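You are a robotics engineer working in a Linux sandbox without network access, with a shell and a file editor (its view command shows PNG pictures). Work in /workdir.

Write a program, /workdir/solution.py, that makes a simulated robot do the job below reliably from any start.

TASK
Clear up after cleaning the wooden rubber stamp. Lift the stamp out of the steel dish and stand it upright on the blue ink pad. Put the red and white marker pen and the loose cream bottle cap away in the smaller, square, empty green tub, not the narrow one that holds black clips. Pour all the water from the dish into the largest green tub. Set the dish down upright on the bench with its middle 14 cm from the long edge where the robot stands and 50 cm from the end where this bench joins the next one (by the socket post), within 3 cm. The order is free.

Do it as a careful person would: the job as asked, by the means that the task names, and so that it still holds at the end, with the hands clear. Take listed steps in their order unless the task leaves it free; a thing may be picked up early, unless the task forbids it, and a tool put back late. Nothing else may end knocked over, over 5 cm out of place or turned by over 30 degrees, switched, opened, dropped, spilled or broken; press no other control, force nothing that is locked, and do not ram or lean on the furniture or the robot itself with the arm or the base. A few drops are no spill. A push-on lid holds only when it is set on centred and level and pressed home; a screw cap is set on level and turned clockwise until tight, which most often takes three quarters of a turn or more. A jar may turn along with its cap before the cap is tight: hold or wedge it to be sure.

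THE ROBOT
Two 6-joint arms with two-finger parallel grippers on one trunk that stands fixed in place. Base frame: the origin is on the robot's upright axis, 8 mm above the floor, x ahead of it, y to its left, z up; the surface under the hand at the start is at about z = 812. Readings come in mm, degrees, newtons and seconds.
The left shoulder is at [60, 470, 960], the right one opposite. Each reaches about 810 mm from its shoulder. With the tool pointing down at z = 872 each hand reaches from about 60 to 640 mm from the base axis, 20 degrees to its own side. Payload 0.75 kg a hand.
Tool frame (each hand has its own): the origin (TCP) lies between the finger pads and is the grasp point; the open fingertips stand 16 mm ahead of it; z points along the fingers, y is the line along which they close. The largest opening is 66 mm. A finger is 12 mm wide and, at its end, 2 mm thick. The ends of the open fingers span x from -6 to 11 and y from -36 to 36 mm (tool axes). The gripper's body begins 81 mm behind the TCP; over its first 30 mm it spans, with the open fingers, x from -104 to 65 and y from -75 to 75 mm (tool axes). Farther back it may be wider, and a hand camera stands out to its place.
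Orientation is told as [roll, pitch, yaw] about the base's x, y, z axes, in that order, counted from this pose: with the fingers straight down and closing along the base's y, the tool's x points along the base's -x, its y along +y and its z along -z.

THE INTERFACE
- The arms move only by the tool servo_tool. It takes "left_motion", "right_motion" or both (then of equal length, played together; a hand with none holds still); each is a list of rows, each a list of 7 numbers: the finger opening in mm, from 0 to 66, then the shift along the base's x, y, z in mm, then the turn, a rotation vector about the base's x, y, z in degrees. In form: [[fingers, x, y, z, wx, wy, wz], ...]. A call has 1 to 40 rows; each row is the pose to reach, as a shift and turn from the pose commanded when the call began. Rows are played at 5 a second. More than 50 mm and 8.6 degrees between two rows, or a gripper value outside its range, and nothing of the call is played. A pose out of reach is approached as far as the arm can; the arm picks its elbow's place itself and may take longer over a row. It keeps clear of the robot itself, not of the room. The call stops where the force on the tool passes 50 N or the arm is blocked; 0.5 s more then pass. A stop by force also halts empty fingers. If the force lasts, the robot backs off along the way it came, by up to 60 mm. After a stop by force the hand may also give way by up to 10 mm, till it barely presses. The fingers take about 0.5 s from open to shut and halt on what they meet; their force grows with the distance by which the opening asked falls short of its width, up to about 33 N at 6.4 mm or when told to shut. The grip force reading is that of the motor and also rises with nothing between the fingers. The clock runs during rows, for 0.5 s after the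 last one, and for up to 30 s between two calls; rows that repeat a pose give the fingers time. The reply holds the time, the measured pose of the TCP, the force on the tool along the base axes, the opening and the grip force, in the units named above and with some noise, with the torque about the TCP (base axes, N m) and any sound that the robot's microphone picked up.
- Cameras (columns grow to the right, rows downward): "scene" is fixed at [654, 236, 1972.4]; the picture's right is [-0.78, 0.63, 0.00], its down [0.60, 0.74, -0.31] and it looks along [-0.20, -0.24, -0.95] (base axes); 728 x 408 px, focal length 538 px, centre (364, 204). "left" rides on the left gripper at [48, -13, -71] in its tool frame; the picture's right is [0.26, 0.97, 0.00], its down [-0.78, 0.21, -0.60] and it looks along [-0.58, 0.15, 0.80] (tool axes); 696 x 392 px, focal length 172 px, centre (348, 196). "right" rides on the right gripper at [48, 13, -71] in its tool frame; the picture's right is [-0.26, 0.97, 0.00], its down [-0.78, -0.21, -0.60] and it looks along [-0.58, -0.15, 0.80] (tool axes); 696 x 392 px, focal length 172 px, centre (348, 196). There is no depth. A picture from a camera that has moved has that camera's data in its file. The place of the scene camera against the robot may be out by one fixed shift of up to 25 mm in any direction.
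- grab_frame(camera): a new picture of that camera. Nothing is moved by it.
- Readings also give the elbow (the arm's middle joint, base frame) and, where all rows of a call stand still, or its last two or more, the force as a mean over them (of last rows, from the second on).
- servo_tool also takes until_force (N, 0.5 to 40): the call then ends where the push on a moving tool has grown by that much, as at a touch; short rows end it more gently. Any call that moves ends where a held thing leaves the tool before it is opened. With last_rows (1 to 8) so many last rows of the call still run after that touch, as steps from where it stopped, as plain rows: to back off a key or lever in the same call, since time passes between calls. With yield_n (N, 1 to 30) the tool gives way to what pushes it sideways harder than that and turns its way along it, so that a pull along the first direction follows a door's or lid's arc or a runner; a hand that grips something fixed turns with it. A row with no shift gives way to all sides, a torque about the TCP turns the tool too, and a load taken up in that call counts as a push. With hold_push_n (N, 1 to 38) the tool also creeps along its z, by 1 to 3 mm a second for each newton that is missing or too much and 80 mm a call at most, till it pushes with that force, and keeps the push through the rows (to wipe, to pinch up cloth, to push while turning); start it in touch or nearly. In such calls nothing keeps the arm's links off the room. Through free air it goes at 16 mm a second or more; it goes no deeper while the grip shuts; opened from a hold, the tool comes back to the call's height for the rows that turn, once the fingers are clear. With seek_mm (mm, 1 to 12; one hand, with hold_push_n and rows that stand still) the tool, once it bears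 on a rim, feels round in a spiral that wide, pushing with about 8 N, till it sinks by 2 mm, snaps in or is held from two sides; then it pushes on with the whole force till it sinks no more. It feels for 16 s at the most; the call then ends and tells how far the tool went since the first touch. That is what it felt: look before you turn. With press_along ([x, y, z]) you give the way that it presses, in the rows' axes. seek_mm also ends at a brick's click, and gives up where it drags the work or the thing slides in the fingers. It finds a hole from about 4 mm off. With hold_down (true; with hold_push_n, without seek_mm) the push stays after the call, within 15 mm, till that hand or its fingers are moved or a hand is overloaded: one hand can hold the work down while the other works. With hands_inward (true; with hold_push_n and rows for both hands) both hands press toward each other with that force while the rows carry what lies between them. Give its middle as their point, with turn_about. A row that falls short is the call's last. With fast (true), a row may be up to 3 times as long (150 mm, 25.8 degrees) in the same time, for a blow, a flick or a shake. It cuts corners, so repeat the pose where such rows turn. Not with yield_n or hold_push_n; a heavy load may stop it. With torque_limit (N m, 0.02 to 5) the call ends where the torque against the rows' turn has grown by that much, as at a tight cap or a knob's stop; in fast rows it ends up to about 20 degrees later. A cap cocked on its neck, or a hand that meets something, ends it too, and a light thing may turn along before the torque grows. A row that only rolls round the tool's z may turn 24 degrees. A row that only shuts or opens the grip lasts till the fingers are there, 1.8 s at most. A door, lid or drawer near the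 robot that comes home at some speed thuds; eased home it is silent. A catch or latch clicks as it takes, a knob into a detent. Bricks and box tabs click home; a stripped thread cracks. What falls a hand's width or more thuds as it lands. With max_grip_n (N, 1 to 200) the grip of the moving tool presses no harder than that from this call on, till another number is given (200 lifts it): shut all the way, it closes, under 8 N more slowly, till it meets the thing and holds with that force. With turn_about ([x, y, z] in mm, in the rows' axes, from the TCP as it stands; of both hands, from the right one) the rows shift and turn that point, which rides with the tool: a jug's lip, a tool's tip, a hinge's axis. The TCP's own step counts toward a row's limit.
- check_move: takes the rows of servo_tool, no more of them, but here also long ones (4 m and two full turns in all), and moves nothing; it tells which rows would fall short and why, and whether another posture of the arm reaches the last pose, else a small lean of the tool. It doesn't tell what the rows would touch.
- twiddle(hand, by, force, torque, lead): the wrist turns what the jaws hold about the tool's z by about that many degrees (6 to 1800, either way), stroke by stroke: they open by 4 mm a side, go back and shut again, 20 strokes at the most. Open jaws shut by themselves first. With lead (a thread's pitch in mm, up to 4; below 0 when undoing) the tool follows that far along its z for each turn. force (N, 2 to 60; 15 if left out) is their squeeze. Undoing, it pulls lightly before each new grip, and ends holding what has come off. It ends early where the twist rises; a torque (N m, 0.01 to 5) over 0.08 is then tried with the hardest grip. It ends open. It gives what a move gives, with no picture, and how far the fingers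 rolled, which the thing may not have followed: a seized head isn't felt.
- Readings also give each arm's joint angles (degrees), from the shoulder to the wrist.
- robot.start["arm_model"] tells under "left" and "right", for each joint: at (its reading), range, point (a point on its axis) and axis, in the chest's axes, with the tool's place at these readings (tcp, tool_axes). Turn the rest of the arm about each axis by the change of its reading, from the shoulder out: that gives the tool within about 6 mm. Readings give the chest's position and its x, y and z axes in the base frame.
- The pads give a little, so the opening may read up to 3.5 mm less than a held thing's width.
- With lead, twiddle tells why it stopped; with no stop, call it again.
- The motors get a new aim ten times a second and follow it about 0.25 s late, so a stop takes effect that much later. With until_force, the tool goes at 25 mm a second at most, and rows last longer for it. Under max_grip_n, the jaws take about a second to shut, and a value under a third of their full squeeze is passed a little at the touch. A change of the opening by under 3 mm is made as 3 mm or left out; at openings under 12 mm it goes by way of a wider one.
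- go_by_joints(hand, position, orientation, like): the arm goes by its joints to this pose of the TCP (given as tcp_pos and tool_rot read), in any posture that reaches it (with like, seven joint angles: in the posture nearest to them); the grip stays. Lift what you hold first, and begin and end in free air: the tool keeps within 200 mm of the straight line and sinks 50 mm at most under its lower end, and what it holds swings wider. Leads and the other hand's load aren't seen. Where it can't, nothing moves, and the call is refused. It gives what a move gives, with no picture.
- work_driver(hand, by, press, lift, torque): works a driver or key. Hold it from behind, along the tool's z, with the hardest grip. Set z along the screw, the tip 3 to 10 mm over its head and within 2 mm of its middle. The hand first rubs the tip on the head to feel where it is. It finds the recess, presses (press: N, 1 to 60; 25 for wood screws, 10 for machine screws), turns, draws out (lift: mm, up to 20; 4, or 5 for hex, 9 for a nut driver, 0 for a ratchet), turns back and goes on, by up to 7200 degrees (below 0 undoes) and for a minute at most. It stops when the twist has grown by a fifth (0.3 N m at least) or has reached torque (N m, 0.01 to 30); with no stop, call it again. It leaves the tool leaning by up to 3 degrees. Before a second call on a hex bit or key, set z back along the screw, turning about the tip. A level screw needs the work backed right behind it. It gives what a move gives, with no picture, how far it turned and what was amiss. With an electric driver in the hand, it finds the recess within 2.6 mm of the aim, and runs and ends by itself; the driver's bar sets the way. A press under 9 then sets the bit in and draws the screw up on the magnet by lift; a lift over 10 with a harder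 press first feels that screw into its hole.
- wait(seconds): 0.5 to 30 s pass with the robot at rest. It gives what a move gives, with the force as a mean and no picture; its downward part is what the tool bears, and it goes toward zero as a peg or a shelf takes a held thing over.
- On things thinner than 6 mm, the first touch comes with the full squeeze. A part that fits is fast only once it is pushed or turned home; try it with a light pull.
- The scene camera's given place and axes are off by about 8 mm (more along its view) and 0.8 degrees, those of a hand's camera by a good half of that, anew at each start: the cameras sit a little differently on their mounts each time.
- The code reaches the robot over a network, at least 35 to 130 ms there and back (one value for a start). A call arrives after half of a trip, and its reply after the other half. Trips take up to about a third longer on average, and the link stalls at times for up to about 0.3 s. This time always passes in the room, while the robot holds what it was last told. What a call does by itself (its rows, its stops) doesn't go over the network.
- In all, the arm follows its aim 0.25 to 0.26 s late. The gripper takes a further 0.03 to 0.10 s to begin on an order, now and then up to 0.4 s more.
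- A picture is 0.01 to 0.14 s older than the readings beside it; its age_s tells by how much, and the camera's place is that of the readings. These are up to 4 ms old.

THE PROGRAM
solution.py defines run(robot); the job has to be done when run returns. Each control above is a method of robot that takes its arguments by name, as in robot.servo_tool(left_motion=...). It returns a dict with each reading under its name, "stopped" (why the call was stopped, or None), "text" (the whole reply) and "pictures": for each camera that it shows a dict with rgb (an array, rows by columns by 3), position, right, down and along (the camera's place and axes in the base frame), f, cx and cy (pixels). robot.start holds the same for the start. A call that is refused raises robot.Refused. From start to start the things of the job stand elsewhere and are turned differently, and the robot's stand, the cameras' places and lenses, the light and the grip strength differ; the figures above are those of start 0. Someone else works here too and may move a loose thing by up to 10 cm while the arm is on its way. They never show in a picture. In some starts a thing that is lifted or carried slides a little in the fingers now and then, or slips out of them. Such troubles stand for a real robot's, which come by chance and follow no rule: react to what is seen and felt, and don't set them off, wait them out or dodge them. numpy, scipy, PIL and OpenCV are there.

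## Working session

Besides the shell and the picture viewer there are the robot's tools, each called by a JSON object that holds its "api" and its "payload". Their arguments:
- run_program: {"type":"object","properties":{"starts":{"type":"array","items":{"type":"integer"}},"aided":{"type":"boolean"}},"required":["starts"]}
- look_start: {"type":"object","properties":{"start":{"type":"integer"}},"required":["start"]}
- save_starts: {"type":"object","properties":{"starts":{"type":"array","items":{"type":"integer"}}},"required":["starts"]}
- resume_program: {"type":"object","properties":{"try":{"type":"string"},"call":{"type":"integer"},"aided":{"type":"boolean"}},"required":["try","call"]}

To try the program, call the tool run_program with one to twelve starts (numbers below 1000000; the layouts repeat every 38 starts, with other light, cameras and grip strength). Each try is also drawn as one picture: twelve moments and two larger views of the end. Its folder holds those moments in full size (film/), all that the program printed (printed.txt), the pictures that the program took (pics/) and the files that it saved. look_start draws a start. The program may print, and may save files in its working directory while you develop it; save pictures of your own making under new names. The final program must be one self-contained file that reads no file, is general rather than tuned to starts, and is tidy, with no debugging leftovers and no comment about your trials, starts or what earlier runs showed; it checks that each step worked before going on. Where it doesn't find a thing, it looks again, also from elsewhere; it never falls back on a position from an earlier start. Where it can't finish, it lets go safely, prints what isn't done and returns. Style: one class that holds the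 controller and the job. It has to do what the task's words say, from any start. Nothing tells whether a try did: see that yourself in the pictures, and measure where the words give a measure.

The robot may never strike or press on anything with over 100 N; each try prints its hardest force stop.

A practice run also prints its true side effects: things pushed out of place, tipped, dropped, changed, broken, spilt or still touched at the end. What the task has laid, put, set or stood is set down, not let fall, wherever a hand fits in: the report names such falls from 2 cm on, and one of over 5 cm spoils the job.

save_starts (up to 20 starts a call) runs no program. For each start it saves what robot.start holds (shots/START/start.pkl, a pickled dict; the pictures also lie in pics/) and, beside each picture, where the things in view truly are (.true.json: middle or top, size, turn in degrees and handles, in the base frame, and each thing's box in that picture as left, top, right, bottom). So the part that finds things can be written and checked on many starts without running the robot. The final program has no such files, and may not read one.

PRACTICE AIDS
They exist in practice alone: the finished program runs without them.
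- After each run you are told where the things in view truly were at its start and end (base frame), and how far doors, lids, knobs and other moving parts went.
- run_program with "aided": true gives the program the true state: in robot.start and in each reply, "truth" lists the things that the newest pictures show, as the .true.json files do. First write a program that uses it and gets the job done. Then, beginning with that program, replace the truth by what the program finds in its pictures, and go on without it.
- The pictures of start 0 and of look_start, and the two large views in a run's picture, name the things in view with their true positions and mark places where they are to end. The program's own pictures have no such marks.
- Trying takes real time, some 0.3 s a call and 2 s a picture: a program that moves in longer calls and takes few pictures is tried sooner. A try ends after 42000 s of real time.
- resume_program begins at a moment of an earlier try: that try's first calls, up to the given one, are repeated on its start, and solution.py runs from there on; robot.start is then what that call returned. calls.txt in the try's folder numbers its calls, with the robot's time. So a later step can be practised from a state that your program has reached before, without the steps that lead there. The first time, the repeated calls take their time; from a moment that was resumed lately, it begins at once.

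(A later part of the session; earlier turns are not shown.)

```bash
cd /workdir/dev; cat src/0head.py; cat src/6job.py
```

```text
"""Clear up after cleaning a rubber stamp.

The pen and the bottle cap go into the square tub, the stamp onto the ink pad,
the water into the large tub, and the dish to a place measured from the bench's
front edge and from its seam with the next bench.

Lengths are in mm and angles in degrees. A pose is a 4 x 4 matrix in the base
frame; most geometry also takes stacks of poses.
"""

from functools import partial
from itertools import product
from types import SimpleNamespace

import cv2
import numpy as np
from scipy import ndimage
from scipy.optimize import least_squares
from scipy.spatial.transform import Rotation

# The robot.
SIDE = {"left": -1, "right": 1}
SHOULDER = {"left": np.array([60.0, 470, 960]), "right": np.array([60.0, -470, 960])}
TRUNK_FRONT, TRUNK_TOP = 175, 900
UPPER_ARM, FOREARM, HAND = 305.9, 300.0, 200.0
ELBOW_CRANK = 11.31
JOINT_LOW = np.array([-100, -70, 26, -165, 8, -167])
JOINT_HIGH = np.array([100, 65, 155, 165, 119, 167])
# How far friction leaves each joint off its command, and where between the two a joint at rest is.
LAG_RISING = np.array([-0.3, -0.25, -0.2, 0, -0.5, 0])
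LAG_FALLING = np.array([0.3, 1.5, 1.1, 0, 0.1, 0])
RESTING_SLACK = 0.8
# How much farther from the shoulder a load lands than it is aimed.
OVERREACH = 5.0
FINGERS_DOWN = np.diag([-1.0, 1, -1, 1])
WIDE_OPEN, FINGER_STEP = 66, 3.5
# Blocks (x, y and z ranges, tool frame): rail, camera, bracket, stalk, motor.
HAND_BLOCKS = [
    ((-25, 25), (-75, 75), (-100, -70)),
    ((42, 66), (-30, 30), (-85, -62)),
    ((-110, -62), (-22, 22), (-138, -94)),
    ((-45, 35), (-25, 25), (-130, -100)),
    ((-35, 35), (-35, 35), (-225, -150)),
]
# Sections of a finger (tool frame): z, lowest x, highest x, thickness.
FINGER_SECTIONS = [(16, -6, 6, 2), (0, -10, 12, 7), (-15, -14, 16, 12),
                   (-30, -18, 22, 16), (-45, -22, 28, 21), (-60, -23, 26, 23)]
# The outline of an open finger's end as the hand's camera sees it (tool frame).
FINGERTIP = np.array([(14.2, 52.6, -20), (8.2, 33, 16), (-2.4, 33, 16), (-15.1, 36.3, -20)])

# The things: half length, half width and corner radius at the top, height,
# how far the foot is drawn in, and the wall's thickness where it is hollow.
BODIES = {
    "cap": (18.5, 18.5, 18.5, 22, 0, None),
    "pen": (67.5, 9.5, 5, 18, 0, None),
    "stamp": (31, 16, 3, 78, 0, None),
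    "pad": (55, 108, 3, 16, 0, None),
    "dish": (67, 67, 67, 43, 14, 3),
    "square tub": (85, 80, 12, 170, 10, 10),
    "large tub": (113, 88, 12, 190, 0, 10),
}
TUBS = {"square tub", "large tub"}
KNOB_PROFILE = [(6.8, 38), (14.4, 57.5), (15.4, 63.5), (14.3, 69), (10.9, 73.8), (5.8, 76.8), (1, 78)]
# What the cameras see of each thing: its colour and its convex parts, each a
# stack of level sections (half length, half width, corner radius, height).
LOOKS = {
    "cap": ("pale", [[(18.3, 18.3, 18.3, 0), (18.3, 18.3, 18.3, 21.5)]]),
    "pen": ("red or white", [[(67.5, 3.5, 1, 0.7), (67.5, 8.4, 1, 5.5),
                              (67.5, 8.4, 1, 12.5), (67.5, 3.5, 1, 17.3)]]),
    "stamp": ("wood", [[(29.8, 13.9, 2, 9.3), (29.8, 13.9, 2, 17.5), (28.3, 12.4, 2, 19.5)],
                       [(r, r, r, z) for r, z in KNOB_PROFILE]]),
    "pad": ("blue", [[(50.5, 31.5, 2, 14)]]),
    "dish": ("pale", [[(67, 67, 67, 42.5)], [(52.5, 52.5, 52.5, 4)]]),
    "square tub": ("green", [[(85, 80, 12, 170)]]),
    "large tub": ("green", [[(113, 88, 12, 190)]]),
}
# The quality of match from which a thing can be told from anything else on the bench.
SURE = {"square tub": 0.82, "large tub": 0.76, "dish": 0.56, "stamp": 0.62, "pad": 0.6, "pen": 0.7, "cap": 0.85}
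# Less will do for the scene camera's best match while all things are out and the arms hide none.
FAIR = SURE | {"large tub": 0.55, "cap": 0.78}
# How a thing may lie when it has fallen over: the height of its foot's middle, an axis and the turn about it.
FALLEN = {"stamp": [(15.5, "x", 90), (13, "x", 54), (29.5, "y", 107)], "cap": [(18.3, "x", 90)]}
# How far a seen pose may differ from the expected one: in x, y, z and about x, y, z.
SPREADS = {
    "level": (30, 30, 0.2, 0.2, 0.2, 20),
    "near": (20, 20, 8, 3, 3, 20),
    "known": (6, 6, 4, 2, 2, 4),
    "far": (40, 40, 25, 2, 2, 20),
    "gripped": (8, 1.5, 8, 3, 12, 3),
    "mount": (10, 10, 10, 0.1, 0.1, 0.1),
}
# Finger openings for taking and letting go, the width that shows a sound hold, and the force.
GRIPS = {
    "cap": SimpleNamespace(opening=56, release=50, width=(18, 42), force=20),
    "pen": SimpleNamespace(opening=38, release=32, width=(12.5, 23), force=200),
    "stamp": SimpleNamespace(opening=54, release=50, width=(12, 33), force=200),
    "dish": SimpleNamespace(opening=32, release=26, width=(1.3, 9), force=200),
}
# Where the hands look over the bench from: x, y, z, outward lean and yaw.
LOOKOUTS = {
    "left": [(400, 330, 1190, 20, -5), (290, 220, 1200, 16, -15), (290, 480, 1130, 8, -10)],
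    "right": [(400, -330, 1190, 20, 5), (290, -220, 1200, 16, 15)],
}
# The middle and the half size (x, y) of the area that the arms can work in.
WORK_MIDDLE, WORK_EXTENT = (520, 60), (320, 660)
STAND_OFF, CLOSE_LOOK = 60.0, 32.0
POUR_ANGLE = 108
NOMINAL_BENCH_HEIGHT = 820.0
DISH_WALL_LEAN = 18.0
DISH_FLOOR = 4.0
PAD_HEIGHT = 14.0
KNOB_HEIGHT = 62.0
DISH_FROM_EDGE, DISH_FROM_SEAM = 140.0, 500.0


class StampCleanup:
    """The controller (geometry, motion, planning, vision) and the job."""

    def __init__(self, robot):
        self.robot = robot
        self.troubles = (RuntimeError, ValueError, robot.Refused)
        self.state = robot.start
        self.command = {hand: self.tool_pose(hand) for hand in SIDE}
        self.home = dict(self.command)
        self.opening = {hand: WIDE_OPEN for hand in SIDE}
        self.lag = {hand: np.array([LAG_FALLING, LAG_RISING]) for hand in SIDE}
        self.slack = {hand: np.full(6, RESTING_SLACK) for hand in SIDE}
        self.held = {hand: None for hand in SIDE}
        self.mount_error = {hand: np.eye(4) for hand in SIDE}
        self.scene_error = np.eye(4)
        self.hand_camera = {}
        self.things = {}
        self.bench_height = NOMINAL_BENCH_HEIGHT
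        self.corner = None
        self.searches = 0
        self.tried = {key: [] for key in product(SIDE, GRIPS)}
        self.lost = set()
        self.stowed = set()
        self.poured = False

    # ------------------------------------------------------------ handling

    def holds(self, hand):
        low, high = GRIPS[self.held[hand].name].width
        return low < self.state[f"{hand}_opening"] < high

    def check_hold(self, hand):
        if self.held[hand] and not self.holds(hand):
            raise RuntimeError(f"the {self.held[hand].name} is not held")

    def nearer_hand(self, pose):
        return min(SIDE, key=lambda hand: np.linalg.norm(pose[:3, 3] - SHOULDER[hand]))

    def park(self, hand):
        if self.separation(self.tool_pose(hand), self.home[hand]) > 40:
            self.travel(hand, self.home[hand])

    def approach(self, hand, plan):
        """Travel to the first of the poses that plan gives, in stages, and plan anew if a thing moves."""
        for _ in range(6):
            poses = plan()
            path = self.route(hand, self.tool_pose(hand), poses[0])
            stops = np.linspace(0, len(path) - 1, len(path) // 26 + 2).astype(int)
            for first, last in zip(stops, stops[1:]):
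                self.follow(hand, path[first:last + 1], self.pace(hand))
                self.check_hold(hand)
                if self.survey().moved:
                    break
            else:
                return poses
        raise RuntimeError("the things do not stay where they are seen")

    def take(self, hand, name, landings=None, pour=False):
        """Go to a thing, correct the approach by the hand's camera, grip it and lift it."""
        def plan():
            grasp = self.plan_grasp(hand, name, landings and landings(), pour)
            if grasp is None:
                raise RuntimeError(f"the {name} is out of reach")
            return self.backed_off(self.things[name] @ grasp, STAND_OFF), grasp

        for other in set(SIDE) - {hand}:
            self.park(other)
        self.opening[hand] = WIDE_OPEN
        for _ in range(3):
            grasp = self.approach(hand, plan)[1]
            seen = self.look(hand, name, self.things[name])
            if seen is not None:
                self.tried[hand, name].append(grasp)
                self.settle(hand, self.backed_off(seen @ grasp, CLOSE_LOOK), 4)
                seen = self.look(hand, name, seen)
            if seen is not None:
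                break
        else:
            raise RuntimeError(f"the {name} does not stay where it is seen")
        self.align_map(name, seen)
        self.opening[hand] = GRIPS[name].opening
        self.follow(hand, self.line(self.tool_pose(hand), seen @ grasp), 8, contact=True)
        if np.linalg.norm(self.difference(self.tool_pose(hand), seen @ grasp)[0]) > 11:
            raise RuntimeError(f"the fingers do not get round the {name}")
        self.set_fingers(hand, 0, gently=name == "dish", max_grip_n=GRIPS[name].force)
        tool = self.tool_pose(hand)
        lifted = self.raised(hand, tool, tool[2, 3] + (65 if name == "stamp" else 28))
        self.held[hand] = SimpleNamespace(name=name, in_hand=np.linalg.inv(tool) @ seen, lifted=lifted)
        self.check_hold(hand)
        self.slide(hand, lifted, self.pace(hand) / 2)
        self.check_hold(hand)
        self.look_at_load(hand)

    def fetch(self, name, target, landings=None, pour=False):
        """Get a thing into the hand nearer to the target; if it cannot take it, it is brought closer first."""
        for hand, load in self.held.items():
            if load and load.name == name:
                return hand
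            if load:
                raise RuntimeError(f"the {hand} hand still holds the {load.name}")
        self.locate(name)
        hand = self.nearer_hand(target)
        if self.plan_grasp(hand, name, landings and landings(), pour) is None:
            self.bring_closer(name)
        self.take(hand, name, landings, pour)
        return hand

    def bring_closer(self, name):
        """Move a thing to where both hands reach it, and stand it up if that is possible."""
        nearer = self.nearer_hand(self.things[name])
        for places, hand in product((self.free_places, self.lying_places), sorted(SIDE, key=nearer.__ne__)):
            if self.plan_grasp(hand, name, places(name)) is not None:
                self.take(hand, name, partial(places, name))
                self.put(hand, partial(places, name))
                return
        raise RuntimeError(f"the {name} is out of reach")

    def back_off(self, hand):
        self.slide(hand, self.raised(hand, self.backed_off(self.tool_pose(hand), STAND_OFF), 0))

    def let_go(self, hand):
        least = GRIPS[self.held[hand].name].release
        self.set_fingers(hand, np.clip(self.state[f"{hand}_opening"] + 12, least, WIDE_OPEN))
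        self.held[hand] = None
        self.back_off(hand)

    def put(self, hand, landings, on_pad=False):
        """Carry the load to the best of the landings, set it down and see that it stands there."""
        load = self.held[hand]

        def plan():
            places = landings()
            costs = self.landing_cost(hand, load.name, np.linalg.inv(load.in_hand)[None], places)[:, 0]
            if not np.isfinite(costs).any():
                raise RuntimeError(f"the place for the {load.name} is out of reach")
            place = places[costs.argmin()]
            return self.moved(place, [0, 0, 40]) @ np.linalg.inv(load.in_hand), place

        landing = self.approach(hand, plan)[1]
        aim = self.sight_pad(hand, landing) if on_pad else self.sight_bench(hand, landing)
        self.hover(hand, self.moved(aim, [0, 0, 12]))
        self.lower_to_touch(hand, aim @ np.linalg.inv(load.in_hand))
        self.things[load.name] = landing
        self.let_go(hand)
        if self.look(hand, load.name, aim) is None:
            raise RuntimeError(f"the {load.name} does not stand where it was set down")

    def hover(self, hand, pose):
        """Bring the load to a pose close by and see how it sits now."""
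        self.settle(hand, pose @ np.linalg.inv(self.held[hand].in_hand))
        self.check_hold(hand)
        self.look_at_load(hand)

    def sight_pad(self, hand, landing):
        """Where a landing on the pad lies by the arm's readings, seen with the stamp held aside."""
        load = self.held[hand]
        offsets = np.vstack([self.ring(radius, 26) for radius in (0, 40, 65, 90)])
        asides = self.shift(*offsets.T) @ landing
        tools = asides @ np.linalg.inv(load.in_hand)
        costs = (self.awkwardness(hand, tools, self.state[f"{hand}_opening"], load)
                 + 100 * self.share_hidden(hand, "pad", tools) + 0.2 * self.ground_distance(asides, landing))
        self.hover(hand, asides[costs.argmin()])
        view = self.picture(hand)
        view.colours["blue"][ndimage.maximum_filter(view.colours["wood"], 9) > 1] = np.nan
        starts = self.shift(*np.vstack([self.ring(0, 0, 1), self.ring(20, 0, 6)]).T) @ self.things["pad"]
        pad = self.confirm(view, "pad", starts, "known", 0.22)
        if pad is None:
            raise RuntimeError("the pad is not under the stamp")
        return pad @ np.linalg.inv(self.things["pad"]) @ landing

    def sight_bench(self, hand, landing):
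        """Where a landing on the bench lies by the arm's readings, from the scene camera's view of the load."""
        load = self.held[hand]
        self.hover(hand, self.moved(landing, [0, 0, 20]))
        reckoned = self.tool_pose(hand) @ load.in_hand
        seen = self.find(self.picture("scene"), load.name, reckoned, 20, "level", 0.5)
        return landing if seen is None else self.moved(landing, (reckoned - seen)[:3, 3])

    def recover(self, keep):
        """After a failed step, get the hands out of the way; a sound load is kept or else put down."""
        for hand, load in self.held.items():
            try:
                if load and self.holds(hand):
                    self.travel(hand, load.lifted)
                    if keep:
                        continue
                    self.put(hand, partial(self.old_places, hand))
                elif load:
                    x, y = (self.tool_pose(hand) @ load.in_hand)[:2, 3]
                    self.things[load.name] = self.shift(x, y, self.bench_height)
                    self.lost.add(load.name)
                    self.let_go(hand)
                elif self.tool_pose(hand)[2, 3] < self.bench_height + 80:
                    self.back_off(hand)
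                self.park(hand)
            except self.troubles as trouble:
                print(f"While clearing the {hand} hand: {trouble}")

    # ----------------------------------------------------------------- job

    def free_places(self, name):
        """Poses of a thing on the bench, near the robot's middle and clear of the other things."""
        spots = self.combine(self.dish_goal(), self.shift(x=np.arange(-60, 151, 30)),
                             self.shift(y=np.arange(-390, 151, 30)))
        turns = self.turn("z", np.arange(0, 360, 30))
        room = self.room(name, self.combine(spots, turns)).reshape(len(spots), -1).min(1)
        cost = 30 * np.maximum(35 - room, 0) + spots[:, 0, 3] + np.abs(spots[:, 1, 3])
        return self.combine(spots[np.argsort(cost)[:3]], turns)

    def lying_places(self, name):
        """Free places for a thing as it lies now, turned with its top toward the robot."""
        thing = self.things[name]
        places = self.free_places(name) @ self.moved(thing, -np.r_[thing[:2, 3], self.bench_height])
        return places[np.argsort(places[:, 0, 2])[:len(places) // 4]]

    def old_places(self, hand):
        """Where a hand's load came from or, if that is taken or out of reach now, free places."""
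        load = self.held[hand]
        places = self.things[load.name] @ self.turn("z", [0, -15, 15])
        costs = self.landing_cost(hand, load.name, np.linalg.inv(load.in_hand)[None], places)
        usable = np.isfinite(costs[:, 0]) & (self.room(load.name, places) > 2)
        return places[usable] if usable.any() else self.free_places(load.name)

    def stow(self, name):
        self.locate("square tub")
        hand = self.fetch(name, self.things["square tub"])
        above, inside = self.approach(hand, partial(self.plan_release, hand))
        self.check_in_place("square tub")
        self.slide(hand, inside)
        self.set_fingers(hand, GRIPS[name].release)
        self.set_fingers(hand, 0)
        if self.holds(hand):
            raise RuntimeError(f"the {name} does not leave the fingers")
        self.opening[hand] = GRIPS[name].release
        self.held[hand] = None
        del self.things[name]
        self.stowed.add(name)
        self.slide(hand, above)

    def pad_places(self):
        return self.things["pad"] @ self.shift(z=PAD_HEIGHT) @ self.turn("z", [0, 180])

    def ink_stamp(self):
        self.locate("pad")
        self.put(self.fetch("stamp", self.things["pad"], self.pad_places), self.pad_places, on_pad=True)

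    def dish_goal(self):
        if self.corner is None:
            raise RuntimeError("the bench's corner is not known")
        return self.corner @ self.shift(DISH_FROM_EDGE, -DISH_FROM_SEAM)

    def dish_places(self):
        """The dish at its goal, turned any way; a little aside if another thing is too close."""
        spots = self.dish_goal() @ self.shift(*np.vstack([self.ring(0, 0, 1), self.ring(12, 0)]).T)
        return spots[np.minimum(self.room("dish", spots), 10).argmax()] @ self.turn("z", np.arange(0, 360, 15))

    def pour(self):
        unknown = [name for name in ("stamp", "dish") if name not in self.things or name in self.lost]
        self.locate("large tub", *unknown)
        if self.ground_distance(self.things["stamp"], self.things["dish"]) < BODIES["dish"][0]:
            raise RuntimeError("the stamp is still in the dish")
        hand = self.fetch("dish", self.things["large tub"], self.dish_places, True)
        load = self.held[hand]
        path = self.approach(hand, lambda: self.plan_pour(hand, load)[0])
        self.check_in_place("large tub")
        self.follow(hand, path, 6)
        self.state = self.robot.wait(seconds=3)
        self.poured = self.holds(hand) and self.tilt(self.tool_pose(hand) @ load.in_hand) > POUR_ANGLE - 12
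        self.follow(hand, path[::-1], 32)
        if not self.poured:
            raise RuntimeError("the dish was not tipped far enough")

    def place_dish(self):
        if not self.poured:
            raise RuntimeError("the dish is not empty yet")
        if self.room("dish", self.dish_places())[0] < 2:
            raise RuntimeError("the dish's place is not free")
        self.put(self.fetch("dish", self.dish_goal(), self.dish_places), self.dish_places)

    def is_stowed(self, name):
        if name in self.stowed and self.discover([self.picture("scene")], name):
            self.stowed.remove(name)
        return name in self.stowed

    def stands_at(self, name, place, tolerance):
        if name not in self.mapped():
            return False
        seen = self.find(self.picture("scene"), name, self.things[name], 20, "level", SURE[name])
        pose = self.things[name] if seen is None else seen
        return self.tilt(pose) < 15 and self.ground_distance(pose, place) < tolerance

    def attempt(self, chore, action, done):
        """Try a chore until it is done; after every second failure its thing is put down and taken anew."""
        for keep in (True, False, True, False):
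            if done():
                return
            try:
                action()
            except self.troubles as trouble:
                print(f"While trying to {chore}: {trouble}")
                self.recover(keep)

    def work(self):
        """Go through the chores until a last look, with the hands clear, shows them all done."""
        chores = [
            ("map the bench", self.map_bench, lambda: self.corner is not None),
            ("put the pen into the square tub", partial(self.stow, "pen"), partial(self.is_stowed, "pen")),
            ("put the cap into the square tub", partial(self.stow, "cap"), partial(self.is_stowed, "cap")),
            ("stand the stamp on the ink pad", self.ink_stamp,
             lambda: "pad" in self.things and self.stands_at("stamp", self.things["pad"], 20)),
            ("pour the water into the large tub", self.pour, lambda: self.poured),
            ("set the dish down at its place", self.place_dish,
             lambda: self.poured and self.stands_at("dish", self.dish_goal(), 18)),
        ]
        for _ in range(3):
            for chore in chores:
                self.attempt(*chore)
            self.recover(keep=False)
            self.survey()
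            undone = [chore for chore, _, done in chores if not done()]
            if not undone:
                return
        print("Not done:", "; ".join(undone))
```

```bash
cd /workdir/dev; cat src/3plan.py; cat src/2motion.py
```

```text
    # ------------------------------------------------------------ planning

    def grasp_choices(self, name):
        """Tool poses in a thing's own frame, with what each costs."""
        thing = frame = self.things[name]
        fallen = self.tilt(thing) > 20
        around = self.turn("z", np.arange(0, 360, 10))
        either_way = self.turn("z", [0, 180])
        if name == "cap":
            frame = self.shift(*self.middle(name, thing))
            grasps = self.combine(around, self.turn("y", np.arange(-55, 41, 5)), FINGERS_DOWN, self.shift(-1, 0, -6))
        elif name == "pen":
            grasps = self.combine(self.shift(x=[0, -15, 15, -30, 30]), either_way, self.turn("x", [0, -10, 10]),
                                  self.turn("y", np.arange(-50, 41, 10)), FINGERS_DOWN, self.shift(z=-8))
        elif name == "stamp":
            leans, depths = (np.arange(-140, 141, 10), [-3, -9]) if fallen else (np.arange(-80, 61, 5), 0)
            grasps = self.combine(self.shift(z=KNOB_HEIGHT), around, self.turn("y", leans),
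                                  FINGERS_DOWN, self.shift(-1, 0, depths))
        else:
            grasps = self.combine(around, self.shift(62.5, 0, 32), self.turn("y", DISH_WALL_LEAN),
                                  self.turn("z", [-90, 90]), self.turn("y", np.arange(-55, 46, 10)), FINGERS_DOWN)
        cost = (180 - self.tilt(grasps)) ** 2 / 120 + 60 * np.maximum(grasps[:, 2, 0], 0)
        cost += fallen * (180 - self.tilt(frame @ grasps)) ** 2 / 25
        floor = self.apply(thing, self.body_points(name))[:, 2].min()
        rise = floor - self.apply(frame @ grasps, self.finger_points(GRIPS[name].opening))[..., 2].min(1)
        if name in ("cap", "pen"):
            rise += 2.5 * (name == "cap")
            cost += 0.5 * np.abs(grasps[:, 0, 3] + 8 * grasps[:, 0, 2]) + 100 * np.abs(grasps[:, 2, 1])
        else:
            rise = np.maximum(rise, 0)
            cost += np.where(rise < 6, 4 * rise, np.inf)
        return np.linalg.inv(thing) @ self.shift(z=rise) @ frame @ grasps, cost

    def share_hidden(self, hand, name, tools):
        """For each tool pose, how much of a thing is outside the hand camera's picture or behind the load."""
        camera, load = self.hand_camera[hand], self.held[hand]
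        solids = [self.apply(load.in_hand, part) for part in self.shape(load.name).parts] if load else []
        blind = ndimage.uniform_filter(2 * self.silhouette(camera, solids), 51, mode="constant", cval=2).clip(0, 1)
        corners = np.vstack(self.shape(name).parts)[::4]
        points = np.vstack(np.linspace(corners, np.roll(corners, 1, 0), 3, endpoint=False))
        in_tool = self.apply(np.linalg.inv(tools) @ self.things[name], points)
        return np.nan_to_num(self.sample(camera, blind, in_tool), nan=1).mean(1)

    def visit_cost(self, hand, poses, name, touch):
        """Cost of coming to tool poses with open fingers from their stand-off."""
        cost = self.awkwardness(hand, poses, GRIPS[name].opening, touch=touch)
        possible = np.isfinite(cost)
        cost[possible] += self.awkwardness(hand, self.backed_off(poses[possible], STAND_OFF), WIDE_OPEN, touch=touch)
        return cost

    def landing_cost(self, hand, name, grasps, landings):
        """For each landing (a pose of the thing) and each grasp, the cost of setting it down so."""
        now = self.things[name]
        joints = self.joints_of_pose(hand, now @ grasps)
        costs = []
        for landing in landings:
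            self.things[name] = landing
            swing = np.abs(self.joints_of_pose(hand, landing @ grasps) - joints).max(1)
            costs.append(self.visit_cost(hand, landing @ grasps, name, (name, "bench"))
                         + np.where(swing < 170, 0.1 * swing, np.inf))
        self.things[name] = now
        return np.array(costs)

    def plan_grasp(self, hand, name, landings=None, pour=False):
        """The best grasp (thing's frame) that also serves for what follows, or None."""
        grasps, cost = self.grasp_choices(name)
        for tried in self.tried[hand, name]:
            cost += 60 * (self.separation(tried, grasps) < 45)
        cost += 100 * self.share_hidden(hand, name, self.backed_off(self.things[name] @ grasps, CLOSE_LOOK))
        cost += self.visit_cost(hand, self.things[name] @ grasps, name, (name, "bench"))
        grasps, cost = grasps[np.isfinite(cost)], cost[np.isfinite(cost)]
        if landings is not None and len(grasps):
            cost += self.landing_cost(hand, name, grasps, landings).min(0)
        best, best_cost = None, np.inf
        for index in np.argsort(cost)[:12]:
            if cost[index] >= best_cost:
                break
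            if pour:
                load = SimpleNamespace(name=name, in_hand=np.linalg.inv(grasps[index]))
                cost[index] += self.plan_pour(hand, load)[1]
            if cost[index] < best_cost:
                best, best_cost = grasps[index], cost[index]
        return best

    def plan_pour(self, hand, load):
        """Tool poses that tip the dish over the large tub's middle, and their cost.

        The lip sinks as far into the tub as its wall allows, so that the water does not splash out.
        """
        mouth = self.moved(self.things["large tub"], [0, 0, BODIES["large tub"][3]])
        grasp = np.linalg.inv(load.in_hand)
        grip_side = np.degrees(np.arctan2(grasp[1, 3], grasp[0, 3]))
        tips = np.arange(0, POUR_ANGLE + 1, 9)
        lips = np.arange(80, 281, 20)
        from_lip = self.shift(-BODIES["dish"][0], 0, -BODIES["dish"][3]) @ self.turn("z", -grip_side - lips) @ grasp
        spouts = self.combine(mouth, self.turn("z", np.arange(0, 360, 15)), self.shift(x=[-8, 20]))
        paths = (spouts[:, None, None] @ self.turn("y", tips) @ from_lip[:, None]).reshape(-1, len(tips), 4, 4)
        paths = paths[np.argsort(self.joint_margin(self.joints_of_pose(hand, paths)).min(1))[-120:]]
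        points = self.apply(paths, np.vstack([self.apply(load.in_hand, self.body_points("dish")), self.finger_points(0)]
                                             + [self.lattice(block, 45) for block in HAND_BLOCKS]))
        over_rim = points[..., 2] - mouth[2, 3]
        points[..., 2] = mouth[2, 3]
        beside_wall = self.distance_to_thing("large tub", points)
        lift = (26 - 3 * np.maximum(beside_wall - 16, 0) - over_rim).max(-1)
        paths = self.shift(z=lift) @ paths
        joints = self.joints_of_pose(hand, paths)
        margin = self.joint_margin(joints).min(1)
        stride = np.abs(np.diff(joints, axis=1)).max((1, 2))
        approach = np.abs(joints[:, 0] - self.joints_of_pose(hand, self.things["dish"] @ grasp)).max(1)
        flowing = (tips > 35) & (tips < 90 - DISH_WALL_LEAN + 5)
        cost = np.maximum(25 - margin, 0) ** 2 / 10 + 80 + lift[:, flowing].mean(1) + stride + 0.15 * approach
        cost[(margin < 0) | (stride > 24)] = np.inf
        return paths[cost.argmin()], cost.min()

    def plan_release(self, hand):
        """Tool poses above and in the square tub: the load as low as may be, and no finger under it."""
        load, tub = self.held[hand], self.things["square tub"]
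        length, width, _, height, _, wall = BODIES["square tub"]
        outward = tub[:2, 3] - SHOULDER[hand][:2]
        middle = load.in_hand @ self.shift(z=BODIES[load.name][3] / 2)
        poses = self.combine(
            self.shift(tub[0, 3], tub[1, 3], self.bench_height + height),
            self.turn("z", np.degrees(np.arctan2(outward[1], outward[0]))), self.shift(x=[-36, -18, 0, 18]),
            self.shift(z=np.arange(-45, 61, 15)), self.turn("z", [-20, 0, 20]),
            self.turn("y", np.arange(-88, 1, 8)), FINGERS_DOWN, self.turn("z", np.arange(-150, 151, 30)),
            self.shift(*-middle[:3, 3]))
        in_tub = self.apply(np.linalg.inv(tub) @ poses @ load.in_hand, self.body_points(load.name))
        room = ([length - wall, width - wall] - np.abs(in_tub[..., :2])).min((1, 2))
        fits = (room > 8) & (np.abs(poses[:, 2, 1]) < 0.45)
        poses = poses[fits]
        cost = (self.awkwardness(hand, poses, GRIPS[load.name].release, load)
                + 0.4 * in_tub[fits, :, 2].mean(1) + np.maximum(40 - room[fits], 0) ** 2 / 15)
        for index in np.argsort(cost)[:min(np.isfinite(cost).sum(), 60)]:
            depth = height - in_tub[fits][index, :, 2].min()
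            above = self.raised(hand, poses[index], poses[index, 2, 3] + max(depth + 35, 20))
            way = self.line(above, poses[index])
            if self.playable(hand, way[::-1]) and self.clearance(hand, way, GRIPS[load.name].release, load).min() > 5:
                return above, poses[index]
        raise RuntimeError("the square tub is out of reach")

    # -------------------------------------------------------------- motion

    def raised(self, hand, pose, height, swing=0):
        """The pose lifted to at least this height, swung aside on the way and drawn in as the reach demands."""
        rise = max(height - pose[2, 3], 0)
        reach = max(601 - 0.15 * rise, 580)
        pose = self.nudged(pose, [0, 0, rise], [0, 0, swing * min(rise / 180, 1)], SHOULDER[hand])
        wrist = pose[:3, 3] - HAND * pose[:3, 2] - SHOULDER[hand]
        room = np.sqrt(max(reach ** 2 - wrist[2] ** 2, 1)) / np.hypot(*wrist[:2])
        return self.moved(pose, np.append(wrist[:2] * min(room - 1, 0), 0))

    def sweep(self, hand, start, end):
        """Poses from start to end within the joints' ranges, or None.

        The tool turns evenly where the wrist allows it, which keeps a load level.
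        """
        fractions = np.linspace(0, 1, int(self.separation(start, end) / 10) + 2)
        first, last = self.joints_of_pose(hand, start), self.joints_of_pose(hand, end)
        joints = first + np.outer(fractions, last - first)
        by_joints = self.pose_of_joints(hand, joints)
        swing = self.turn("z", SIDE[hand] * joints[:, 0])
        even = swing @ self.between(swing[0].T @ start, swing[-1].T @ end, fractions)
        straight = even.copy()
        straight[:, :3, 3] = self.between(start, end, fractions)[:, :3, 3]
        even[:, :3, 3] = by_joints[:, :3, 3] + HAND * (even[:, :3, 2] - by_joints[:, :3, 2])
        for poses in (straight, even):
            if self.playable(hand, poses):
                return poses
        return by_joints if not self.carries_water(hand) and self.playable(hand, by_joints) else None

    def carries_water(self, hand):
        return bool(self.held[hand]) and self.held[hand].name == "dish" and not self.poured

    def playable(self, hand, poses):
        joints = self.joints_of_pose(hand, poses)
        margins = self.joint_margin(joints)
        return margins.min() > min(margins[0] - 1, -3.5) and np.abs(np.diff(joints, axis=0)).max() < 25

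    def route(self, hand, start, goal):
        """The lowest way from start to goal that keeps well clear of everything."""
        opening, load = self.state[f"{hand}_opening"], self.held[hand]
        ends = np.array([start, goal])
        end_gaps = self.clearance(hand, ends, opening, load)
        best, best_lack = None, 15
        for swing, rise in product((0, -7, 7), range(0, 391, 30)):
            height = ends[:, 2, 3].min() + rise
            stops = [start, self.raised(hand, start, height, swing), self.raised(hand, goal, height, swing), goal]
            legs = [self.sweep(hand, a, b) for a, b in zip(stops, stops[1:])]
            if any(leg is None for leg in legs):
                continue
            path = np.concatenate(legs)
            from_ends = np.linalg.norm(path[:, None, :3, 3] - ends[:, :3, 3], axis=2)
            wanted = np.minimum((end_gaps - 2 + 0.12 * from_ends).min(1), 28)
            lack = (wanted - self.clearance(hand, path, opening, load)).max()
            if lack < best_lack - 3 or lack <= 0:
                best, best_lack = path, lack
            if lack <= 0:
                break
        if best is None:
            raise RuntimeError(f"the {hand} hand has no clear way")
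        return best

    def pace(self, hand):
        """The speed of travel in mm a row."""
        return 16 if self.carries_water(hand) else 25 if self.held[hand] else 38

    def travel(self, hand, goal):
        self.follow(hand, self.route(hand, self.tool_pose(hand), goal), self.pace(hand))

    def slide(self, hand, goal, speed=14):
        self.follow(hand, self.line(self.tool_pose(hand), goal), speed)

    def settle(self, hand, goal, tolerance=2.5):
        """Go straight to a pose in free air and correct what is left of the error."""
        for _ in range(3):
            self.slide(hand, goal)
            if np.linalg.norm(self.tool_pose(hand)[:3, 3] - goal[:3, 3]) < tolerance:
                break

    def follow(self, hand, path, speed, contact=False):
        """Play a path at speed (mm a row), easing in and out and leading each joint by its lag."""
        if not self.playable(hand, path):
            raise RuntimeError(f"a pose is out of the {hand} arm's reach")
        along = np.r_[0, np.cumsum(self.separation(path[:-1], path[1:]) + 1e-6)]
        count = int(along[-1] / speed) + 3
        steps = np.minimum(np.minimum(np.arange(count), np.arange(count)[::-1]) + 1, 3)
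        places = np.interp(np.cumsum(steps) / steps.sum() * along[-1], along, np.arange(len(path)))
        indices = np.minimum(places.astype(int), len(path) - 2)
        poses = [self.between(path[i], path[i + 1], [place - i])[0] for i, place in zip(indices, places)]
        joints = self.joints_of_pose(hand, np.array([path[0]] + poses))
        falling, rising = self.lag[hand]
        aims = []
        for before, after in zip(joints, joints[1:]):
            self.slack[hand] = np.clip(self.slack[hand] + (after - before) / 0.3, 0, 1)
            aims.append(self.pose_of_joints(hand, after - falling - self.slack[hand] * (rising - falling)))
        self.play(hand, aims)
        if not contact:
            error = self.joints_of_pose(hand, self.tool_pose(hand)) - joints[-1]
            share = np.array([1 - self.slack[hand], self.slack[hand]])
            self.lag[hand] += 0.7 * share * np.clip(error, -1.5, 1.5) * (LAG_RISING != 0)

    def play(self, hand, aims, openings=None, **options):
        """Send poses as rows, split so that no row and no call is too long."""
        poses = [self.command[hand]]
        for aim in aims:
            parts = int(self.separation(poses[-1], aim) / 41) + 1
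            poses.extend(self.between(poses[-1], aim, np.arange(1, parts + 1) / parts))
        poses = np.array(poses[1:])
        for batch in np.array_split(poses, (len(poses) + 39) // 40):
            offsets, rotations = self.difference(self.command[hand], batch)
            rows = np.column_stack([openings or [self.opening[hand]] * len(batch), offsets, rotations])
            self.state = self.robot.servo_tool(**{f"{hand}_motion": rows.tolist()}, **options)
            self.command[hand] = batch[-1]
            if self.state["stopped"] or "out of reach" in self.state["text"]:
                reason = self.state["stopped"] or "out of reach"
                self.hold_still(hand)
                raise RuntimeError(f"the {hand} arm stopped: {reason}")

    def hold_still(self, hand):
        """Command the pose where the arm stands, so that the command is known again after a stop."""
        self.command[hand] = self.tool_pose(hand)
        self.slack[hand] = np.full(6, RESTING_SLACK)
        position, orientation, like = (self.state[f"{hand}_{key}"] for key in ("tcp_pos", "tool_rot", "joint angles"))
        self.state = self.robot.go_by_joints(hand=hand, position=position, orientation=orientation, like=like)

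    def set_fingers(self, hand, opening, gently=False, **options):
        steps = max(int(abs(opening - self.opening[hand]) / FINGER_STEP), 1) if gently else 1
        openings = list(np.linspace(self.opening[hand], opening, steps + 1)[1:]) + [opening] * 3
        self.opening[hand] = opening
        self.play(hand, [self.command[hand]] * len(openings), openings, **options)

    def lower_to_touch(self, hand, goal):
        """Lower the load to where it should land, and on until something bears it."""
        inward = SHOULDER[hand][:2] - goal[:2, 3]
        for depth in (4, 9, 14, 20, 26):
            aim = self.moved(goal, np.append(OVERREACH * inward / np.linalg.norm(inward), -depth))
            self.follow(hand, self.line(self.tool_pose(hand), aim), 5, contact=True)
            if self.tool_pose(hand)[2, 3] - aim[2, 3] > 4.5:
                return
        raise RuntimeError("nothing bears the load")
```

```bash
cd /workdir/dev; cat mcp.py; cat mc.py; cat build.py; cat final.py
```

```text
from mc import *
class S2(Sim):
    def plan_release(J,h):
        a,b=super().plan_release(h);l=J.held[h];J.o[l.name]='%.2f/%.0f'%(abs(b[2,1]),J.apply(b@l.in_hand,J.body_points(l.name))[:,2].min()-J.bench_height);return a,b
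    def follow(J,h,p,v,contact=False):
        if v==6:
            l=J.held[h];D=p@l.in_hand;z=J.apply(D,J.ring(67,43,72))[...,2].min(1)-J.bench_height-190
            J.o['pour']='%s m%.0f c%.0f'%(z[[0,4,5,6,8,12]].round().astype(int),J.joint_margin(J.joints_of_pose(h,p)).min(),J.clearance(h,p,3,l).min())
        super().follow(h,p,v,contact)
import mc;mc.Sim=S2
for seed in range(int(sys.argv[2]),int(sys.argv[3])):
    S2.o={};b=io.StringIO()
    with contextlib.redirect_stdout(b): one(seed,sys.argv[1])
    print(' '.join((b.getvalue().strip().replace('[] []','')[:200]+' '+' '.join(S2.o.values())).split()))
"""kinematic flow test: python3 mc.py MODE seed0 seed1  (MODE: plain|move|slip)"""
import os;os.environ['OMP_NUM_THREADS']='1';os.environ['OPENBLAS_NUM_THREADS']='1'
from plantest import *
import io,contextlib,traceback
cv2.setNumThreads(1)
inv=np.linalg.inv
WIDTH=dict(cap=35,pen=15.6,stamp=27.4,dish=2.6)
class World:
    class Refused(Exception): pass
    def __init__(s,seed,mode):
        s.rng=r=np.random.default_rng(seed);s.W=W=setup(seed%38);s.start=dict(W.state);s.st=dict(W.state);s.st['text']='';s.ev=[];s.n=0
        W.things['stamp']=W.things['stamp'].copy()
        s.cmd=dict(W.home);s.read=dict(W.home);s.op={h:66. for h in SIDE};s.hold={h:None for h in SIDE};s.minclear=(99,'');s.intub=set()
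        s.err={h:W.shift(*r.normal(0,4,3))@W.turn('x',r.normal(0,2))@W.turn('y',r.normal(0,2))@W.turn('z',r.normal(0,2)) for h in SIDE}
        s.q={h:W.joints_of_pose(h,W.home[h]) for h in SIDE};s.scene_off=np.r_[r.normal(0,3,2),r.normal(0,2.5)]
        s.slip=None
        if mode=='move': s.move(r.choice(['pen','cap','dish','pad','square tub','large tub'],p=[.25,.25,.2,.1,.1,.1]))
        if mode=='slip': s.slip=[r.choice(['pen','cap','stamp']),r.integers(2,30)]
    def move(s,n):
        W=s.W;r=s.rng
        for _ in range(200):
            a=r.uniform(0,7);d=r.uniform(50,100)*np.array([np.cos(a),np.sin(a),0]);P=W.moved(W.things[n],d)@W.turn('z',r.uniform(-25,25)*(n!='dish'))
            st=W.things.pop('stamp');ok=W.room(n,P[None])[0]>8;W.things['stamp']=st
            if ok and W.apply(inv(W.corner)@P,W.body_points(n))[:,0].min()>5:
                W.things[n]=P
                if n=='dish': W.things['stamp']=W.moved(st,d)
                s.ev.append('moved %s %s'%(n,P[:2,3].round()));return
    def true(s,h): return s.read[h]@s.err[h]
    def floor(s,n,P):
        W=s.W;f=W.bench_height
        if n!='dish' and W.ground_distance(P,W.things['dish'])<55: f+=4
        if n=='stamp' and (abs((inv(W.things['pad'])@P)[:2,3])<[55,36]).all(): f+=14
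        return f
    def drop(s,h,fall=False):
        W=s.W;n,g=s.hold[h];s.hold[h]=None;P=s.true(h)@g;m=W.shift(*W.middle(n,P))
        for t in('square tub','large tub'):
            if (abs((inv(W.things[t])@m)[:2,3])<BODIES[t][:2]).all(): s.intub.add((n,t));W.things.pop(n);return
        S=W.stances(n);high=P[2,3]-s.floor(n,P)
        st=S[s.rng.integers(len(S))] if high>20 else S[0]
        for k in range(100):
            Q=W.shift(*(m[:2,3]+s.rng.normal(0,1e-3+(15+k)*(high>20),2)),s.floor(n,P))@W.turn('z',W.yaw(P)+(high>20)*s.rng.normal(0,60))@st
            if high<20 or W.room(n,Q[None])[0]>0 and (inv(W.corner)@Q)[0,3]>20: break
        W.things[n]=Q
        if high>10: s.ev.append('fell %s %.0f %s tilt %.0f'%(n,high,Q[:2,3].round(),W.tilt(Q)))
    def servo_tool(s,**a):
        W=s.W;h='left' if 'left_motion' in a else 'right';rows=np.array(a[h+'_motion']);c0=s.cmd[h];s.st['text']='';s.n+=1
        if s.n>1500: raise SystemError('too long')
        for row in rows:
            c=W.nudged(c0,row[1:4],row[4:],c0[:3,3]);s.cmd[h]=c;q=W.joints_of_pose(h,c)
            if W.joint_margin(q)<-6: s.st['text']='out of reach';s.ev.append('OOR %s'%q.round());s.cmd[h]=s.read[h];break
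            s.q[h]=np.clip(s.q[h],q+LAG_RISING,q+LAG_FALLING);s.read[h]=W.pose_of_joints(h,s.q[h])
            if s.hold[h]:
                n,g=s.hold[h];P=s.true(h)@g;d=s.floor(n,P)-W.apply(P,np.vstack([W.body_points(n)]+W.shape(n).parts))[:,2].min()
                if d>0: s.read[h]=W.moved(s.read[h],[0,0,d])
                W.things[n]=s.true(h)@g
                if n=='dish' and W.tilt(P)>25 and W.ground_distance(P,W.things['large tub'])>120 and not getattr(s,'poured',0): s.ev.append('SPILL')
                if n=='dish' and W.tilt(P)>95: s.poured=1
                if s.slip and s.slip[0]==n and abs(row[1:]).max()>1:
                    s.slip[1]-=1
                    if s.slip[1]<=0: s.drop(h);s.slip=None
            else:
                d=W.bench_height-W.apply(s.true(h),W.finger_points(s.op[h]))[:,2].min()
                if d>0: s.read[h]=W.moved(s.read[h],[0,0,d])
            l=s.hold[h] and SimpleNamespace(name=s.hold[h][0],in_hand=s.hold[h][1])
            cl=W.clearance(h,s.true(h)[None],s.op[h],l,('bench','pen','cap','stamp','dish','pad'))[0]
            if cl<s.minclear[0]: s.minclear=(round(cl),s.chore[:12])
            if s.hold[h] and row[0]>WIDTH[s.hold[h][0]]+2: s.drop(h)
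            if not s.hold[h]:
                if row[0]==0 and s.op[h]>0:
                    for n in('stamp','cap','pen','dish'):
                        if n in W.things and W.distance_to_thing(n,s.true(h)[None,:3,3])[0]<12:
                            s.hold[h]=(n,inv(s.true(h))@W.things[n]);break
                s.op[h]=WIDTH[s.hold[h][0]] if s.hold[h] else row[0]
        P=s.read[h];s.st[h+'_tcp_pos']=list(P[:3,3]);s.st[h+'_tool_rot']=list(Rotation.from_matrix((P@FINGERS_DOWN)[:3,:3]).as_euler('xyz',degrees=True));s.st[h+'_opening']=s.op[h]
        s.st['clock']+=len(rows)*.2+.6
        return dict(s.st)
    def go_by_joints(s,hand,**k): s.cmd[hand]=s.read[hand];s.st['text']='';return dict(s.st)
    def wait(s,seconds): s.st['text']='';return dict(s.st)
class Sim(StampCleanup):
    def picture(J,cam):
        w=J.robot;z=np.zeros((9,9),np.float32)
        pose=J.shift(654,236,1972) if cam=='scene' else J.tool_pose(cam)@w.W.hand_camera[cam].pose
        return SimpleNamespace(camera=cam,pose=pose,colours=dict(blue=z,wood=z),E=J.shift(*w.scene_off)@J.scene_error if cam=='scene' else w.read[cam]@inv(w.true(cam)))
    def picture_past_fingers(J,h): return J.picture(h)
    def calibrate(J,h): J.hand_camera[h]=J.robot.W.hand_camera[h]
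    def register(J,v):
        if J.corner is None:
            J.bench_height=J.robot.W.bench_height+J.robot.scene_off[2]
            for n in list(J.things): J.discover(v,n)
        return v
    def find_edge(J,v): return 1
    def find_seam(J,v,e): return J.moved(J.robot.W.corner,J.robot.scene_off)
    def shape(J,n): s=super().shape(n);s.name=n;return s
    def fit(J,v,sh,p,*a):
        t=J.robot.W.things.get(sh.name);return p,(.9 if t is not None and J.ground_distance(v.E@t,p)<8 and abs(J.tilt(t)-J.tilt(p))<20 else .1)
    def find(J,v,n,g,ext,sp,least):
        t=J.robot.W.things.get(n);g=np.reshape(g,(-1,4,4))
        if t is None: return None
        g=g[(g[:,2,:3]@t[2,:3]).argmax()]
        p=v.E@t
        if J.tilt(p)<20 and p[:3,0]@g[:3,0]<0 and n!='pad': p=p@J.turn('z',180)
        if n in('cap','dish') and J.tilt(p)<20: p=p@J.turn('z',J.yaw(g)-J.yaw(p))
        return p if (abs(p-g)[:2,3]<np.broadcast_to(ext,2)+5).all() and p[2,:3]@g[2,:3]>.94 else None
    def confirm(J,v,n,st,*a): return J.find(v,n,st,30,0,0)
    def attempt(J,c,a,d): J.robot.chore=c;return super().attempt(c,a,d)
def one(seed,mode,verbose=False):
    w=World(seed,mode);J=Sim(w);buf=io.StringIO();t0=time.time()
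    with contextlib.redirect_stdout(sys.stdout if verbose else buf):
        try: J.work()
        except Exception: print('CRASH',traceback.format_exc()[-600:])
    W=w.W;bad=[]
    if w.intub!={('pen','square tub'),('cap','square tub')}: bad.append('tub')
    if 'stamp' not in W.things or W.ground_distance(W.things['stamp'],W.things['pad'])>20 or W.tilt(W.things['stamp'])>5: bad.append('stamp')
    if W.ground_distance(W.things['dish'],W.dish_goal())>28 or not getattr(w,'poured',0): bad.append('dish')
    if any(w.hold.values()): bad.append('HELD')
    msgs=list(dict.fromkeys(l.replace('While trying to ','')[:700] for l in buf.getvalue().splitlines()))
    print(seed,seed%38,'FAIL %s'%bad if bad else 'ok','%.0fs/%.0f'%(w.st['clock'],time.time()-t0),w.minclear,list(dict.fromkeys(w.ev))[:4],msgs,flush=True);return w,J
if __name__=='__main__':
    for seed in range(int(sys.argv[2]),int(sys.argv[3])): one(seed,sys.argv[1])
import glob,sys
src=''.join(open(f).read() for f in sorted(glob.glob('/workdir/dev/src/*.py')))
open('/workdir/dev/sol.py','w').write(src)
if len(sys.argv)>1:
    open('/workdir/solution.py','w').write(src+''.join('\n\n'+open('/workdir/dev/'+a).read() for a in sys.argv[1:] if a!='final'))
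def run(robot):
    StampCleanup(robot).work()
```

```bash
cd /workdir/dev; nproc; python3 build.py; (timeout 560 python3 mcp.py plain 0 10 > ../tmp/m0.txt & timeout 560 python3 mcp.py plain 10 20 > ../tmp/m1.txt & timeout 560 python3 mcp.py plain 20 29 > ../tmp/m2.txt & timeout 560 python3 mcp.py plain 29 38 > ../tmp/m3.txt & wait); cat ../tmp/m[0-3].txt
```

```text
2
0 0 ok 180s/5 (16, 'put the cap ') 0.45/154 0.00/155 [ 69 -2 -9 -13 -17 9] m23 c21
1 1 ok 198s/6 (18, 'pour the wat') 0.45/154 0.41/179 [ 69 31 24 13 -16 4] m22 c19
2 2 ok 180s/6 (18, 'put the cap ') 0.45/154 0.00/159 [ 69 -2 -8 -11 -16 17] m23 c20
3 3 ok 190s/6 (8, 'put the pen ') 0.37/132 0.28/120 [ 69 -2 -9 -13 -17 17] m22 c20
4 4 ok 186s/5 (16, 'put the cap ') 0.00/154 0.37/166 [ 69 -2 -9 -12 -17 17] m29 c20
5 5 ok 188s/6 (20, 'put the pen ') 0.37/89 0.37/168 [ 69 -2 -8 -12 -17 -4] m25 c20
6 6 ok 177s/6 (4, 'pour the wat') 0.00/154 0.20/134 [ 69 -2 -9 -13 -17 -12] m21 c19
7 7 ok 183s/6 (17, 'pour the wat') 0.41/123 0.20/134 [ 69 -2 -9 -12 -17 16] m30 c20
8 8 ok 176s/4 (19, 'put the cap ') 0.00/144 0.00/141 [ 69 28 17 6 -21 0] m31 c20
9 9 ok 169s/3 (12, 'put the cap ') 0.00/154 0.00/155 [ 69 16 -2 -17 -34 3] m32 c20
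10 10 ok 170s/5 (16, 'put the pen ') 0.00/144 0.00/158 [ 69 22 9 -2 -36 -10] m24 c18
11 11 ok 179s/5 (19, 'stand the st') 0.00/154 0.00/158 [ 69 -2 -9 -13 -17 9] m21 c21
12 12 ok 184s/5 (10, 'pour the wat') 0.45/121 0.00/169 [ 69 17 4 -15 -46 0] m19 c13
13 13 ok 183s/5 (14, 'pour the wat') 0.41/143 0.07/107 [ 69 -2 -8 -12 -17 18] m22 c20
14 14 ok 185s/6 (14, 'set the dish') 0.00/154 0.14/119 [ 69 16 3 -16 -46 2] m25 c12
15 15 ok 180s/6 (19, 'stand the st') 0.00/154 0.14/119 [ 69 14 -3 -17 -48 -17] m27 c20
16 16 ok 182s/6 (19, 'put the cap ') 0.00/154 0.20/134 [ 69 -2 -7 -11 -16 19] m33 c20
17 17 ok 180s/6 (13, 'set the dish') 0.41/143 0.00/157 [ 69 6 -4 -11 -7 60] m18 c20
18 18 ok 178s/5 (14, 'put the cap ') 0.45/154 0.00/143 [ 69 20 8 -5 -19 13] m33 c20
19 19 ok 181s/4 (11, 'pour the wat') 0.37/132 0.00/157 [ 69 16 3 -16 -46 2] m17 c12
20 20 ok 183s/5 (9, 'put the pen ') 0.37/126 0.00/157 [ 69 21 9 -3 -35 -9] m23 c18
21 21 ok 186s/6 (6, 'pour the wat') 0.41/143 0.07/106 [ 69 -2 -9 -12 -17 -10] m19 c19
22 22 ok 183s/6 (13, 'pour the wat') 0.41/143 0.00/170 [ 69 17 4 -15 -47 -1] m21 c12
23 23 ok 179s/5 (12, 'pour the wat') 0.41/143 0.00/167 [ 69 -2 -10 -13 -18 7] m22 c21
24 24 ok 180s/5 (15, 'pour the wat') 0.37/132 0.00/157 [ 69 -2 -9 -13 -18 -12] m22 c19
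25 25 ok 182s/5 (14, 'stand the st') 0.45/154 0.00/157 [ 69 21 9 -3 -45 16] m30 c19
26 26 ok 181s/6 (13, 'pour the wat') 0.41/143 0.00/142 [ 69 -2 -9 -13 16 74] m24 c20
27 27 ok 180s/6 (17, 'put the cap ') 0.41/108 0.20/134 [ 69 -2 -9 -13 -17 17] m24 c20
28 28 ok 187s/6 (23, 'pour the wat') 0.45/154 0.20/134 [ 69 19 3 -17 -48 -16] m23 c20
29 29 ok 181s/5 (14, 'pour the wat') 0.00/119 0.20/140 [ 69 6 0 -6 -15 57] m24 c15
30 30 ok 177s/5 (7, 'pour the wat') 0.00/154 0.32/164 [69 25 15 4 -7 25] m24 c20
31 31 ok 194s/6 (14, 'pour the wat') 0.41/143 0.20/134 [ 69 22 9 -3 -45 17] m26 c19
32 32 ok 185s/6 (18, 'put the cap ') 0.37/132 0.00/107 [ 69 15 -3 -17 -55 -33] m19 c21
33 33 ok 185s/7 (15, 'put the cap ') 0.37/132 0.00/124 [ 69 16 -2 -17 -8 75] m26 c13
34 34 ok 189s/7 (11, 'put the pen ') 0.14/114 0.07/106 [ 69 15 -3 -17 -48 -15] m25 c20
35 35 ok 175s/6 (13, 'put the cap ') 0.45/154 0.00/143 [ 69 16 -2 -17 -54 -16] m17 c20
36 36 ok 168s/5 (19, 'pour the wat') 0.00/144 0.20/140 [ 69 17 4 -15 -72 -25] m29 c20
37 37 ok 183s/6 (8, 'put the cap ') 0.00/154 0.14/119 [ 69 17 3 -15 -46 -1] m25 c13
```

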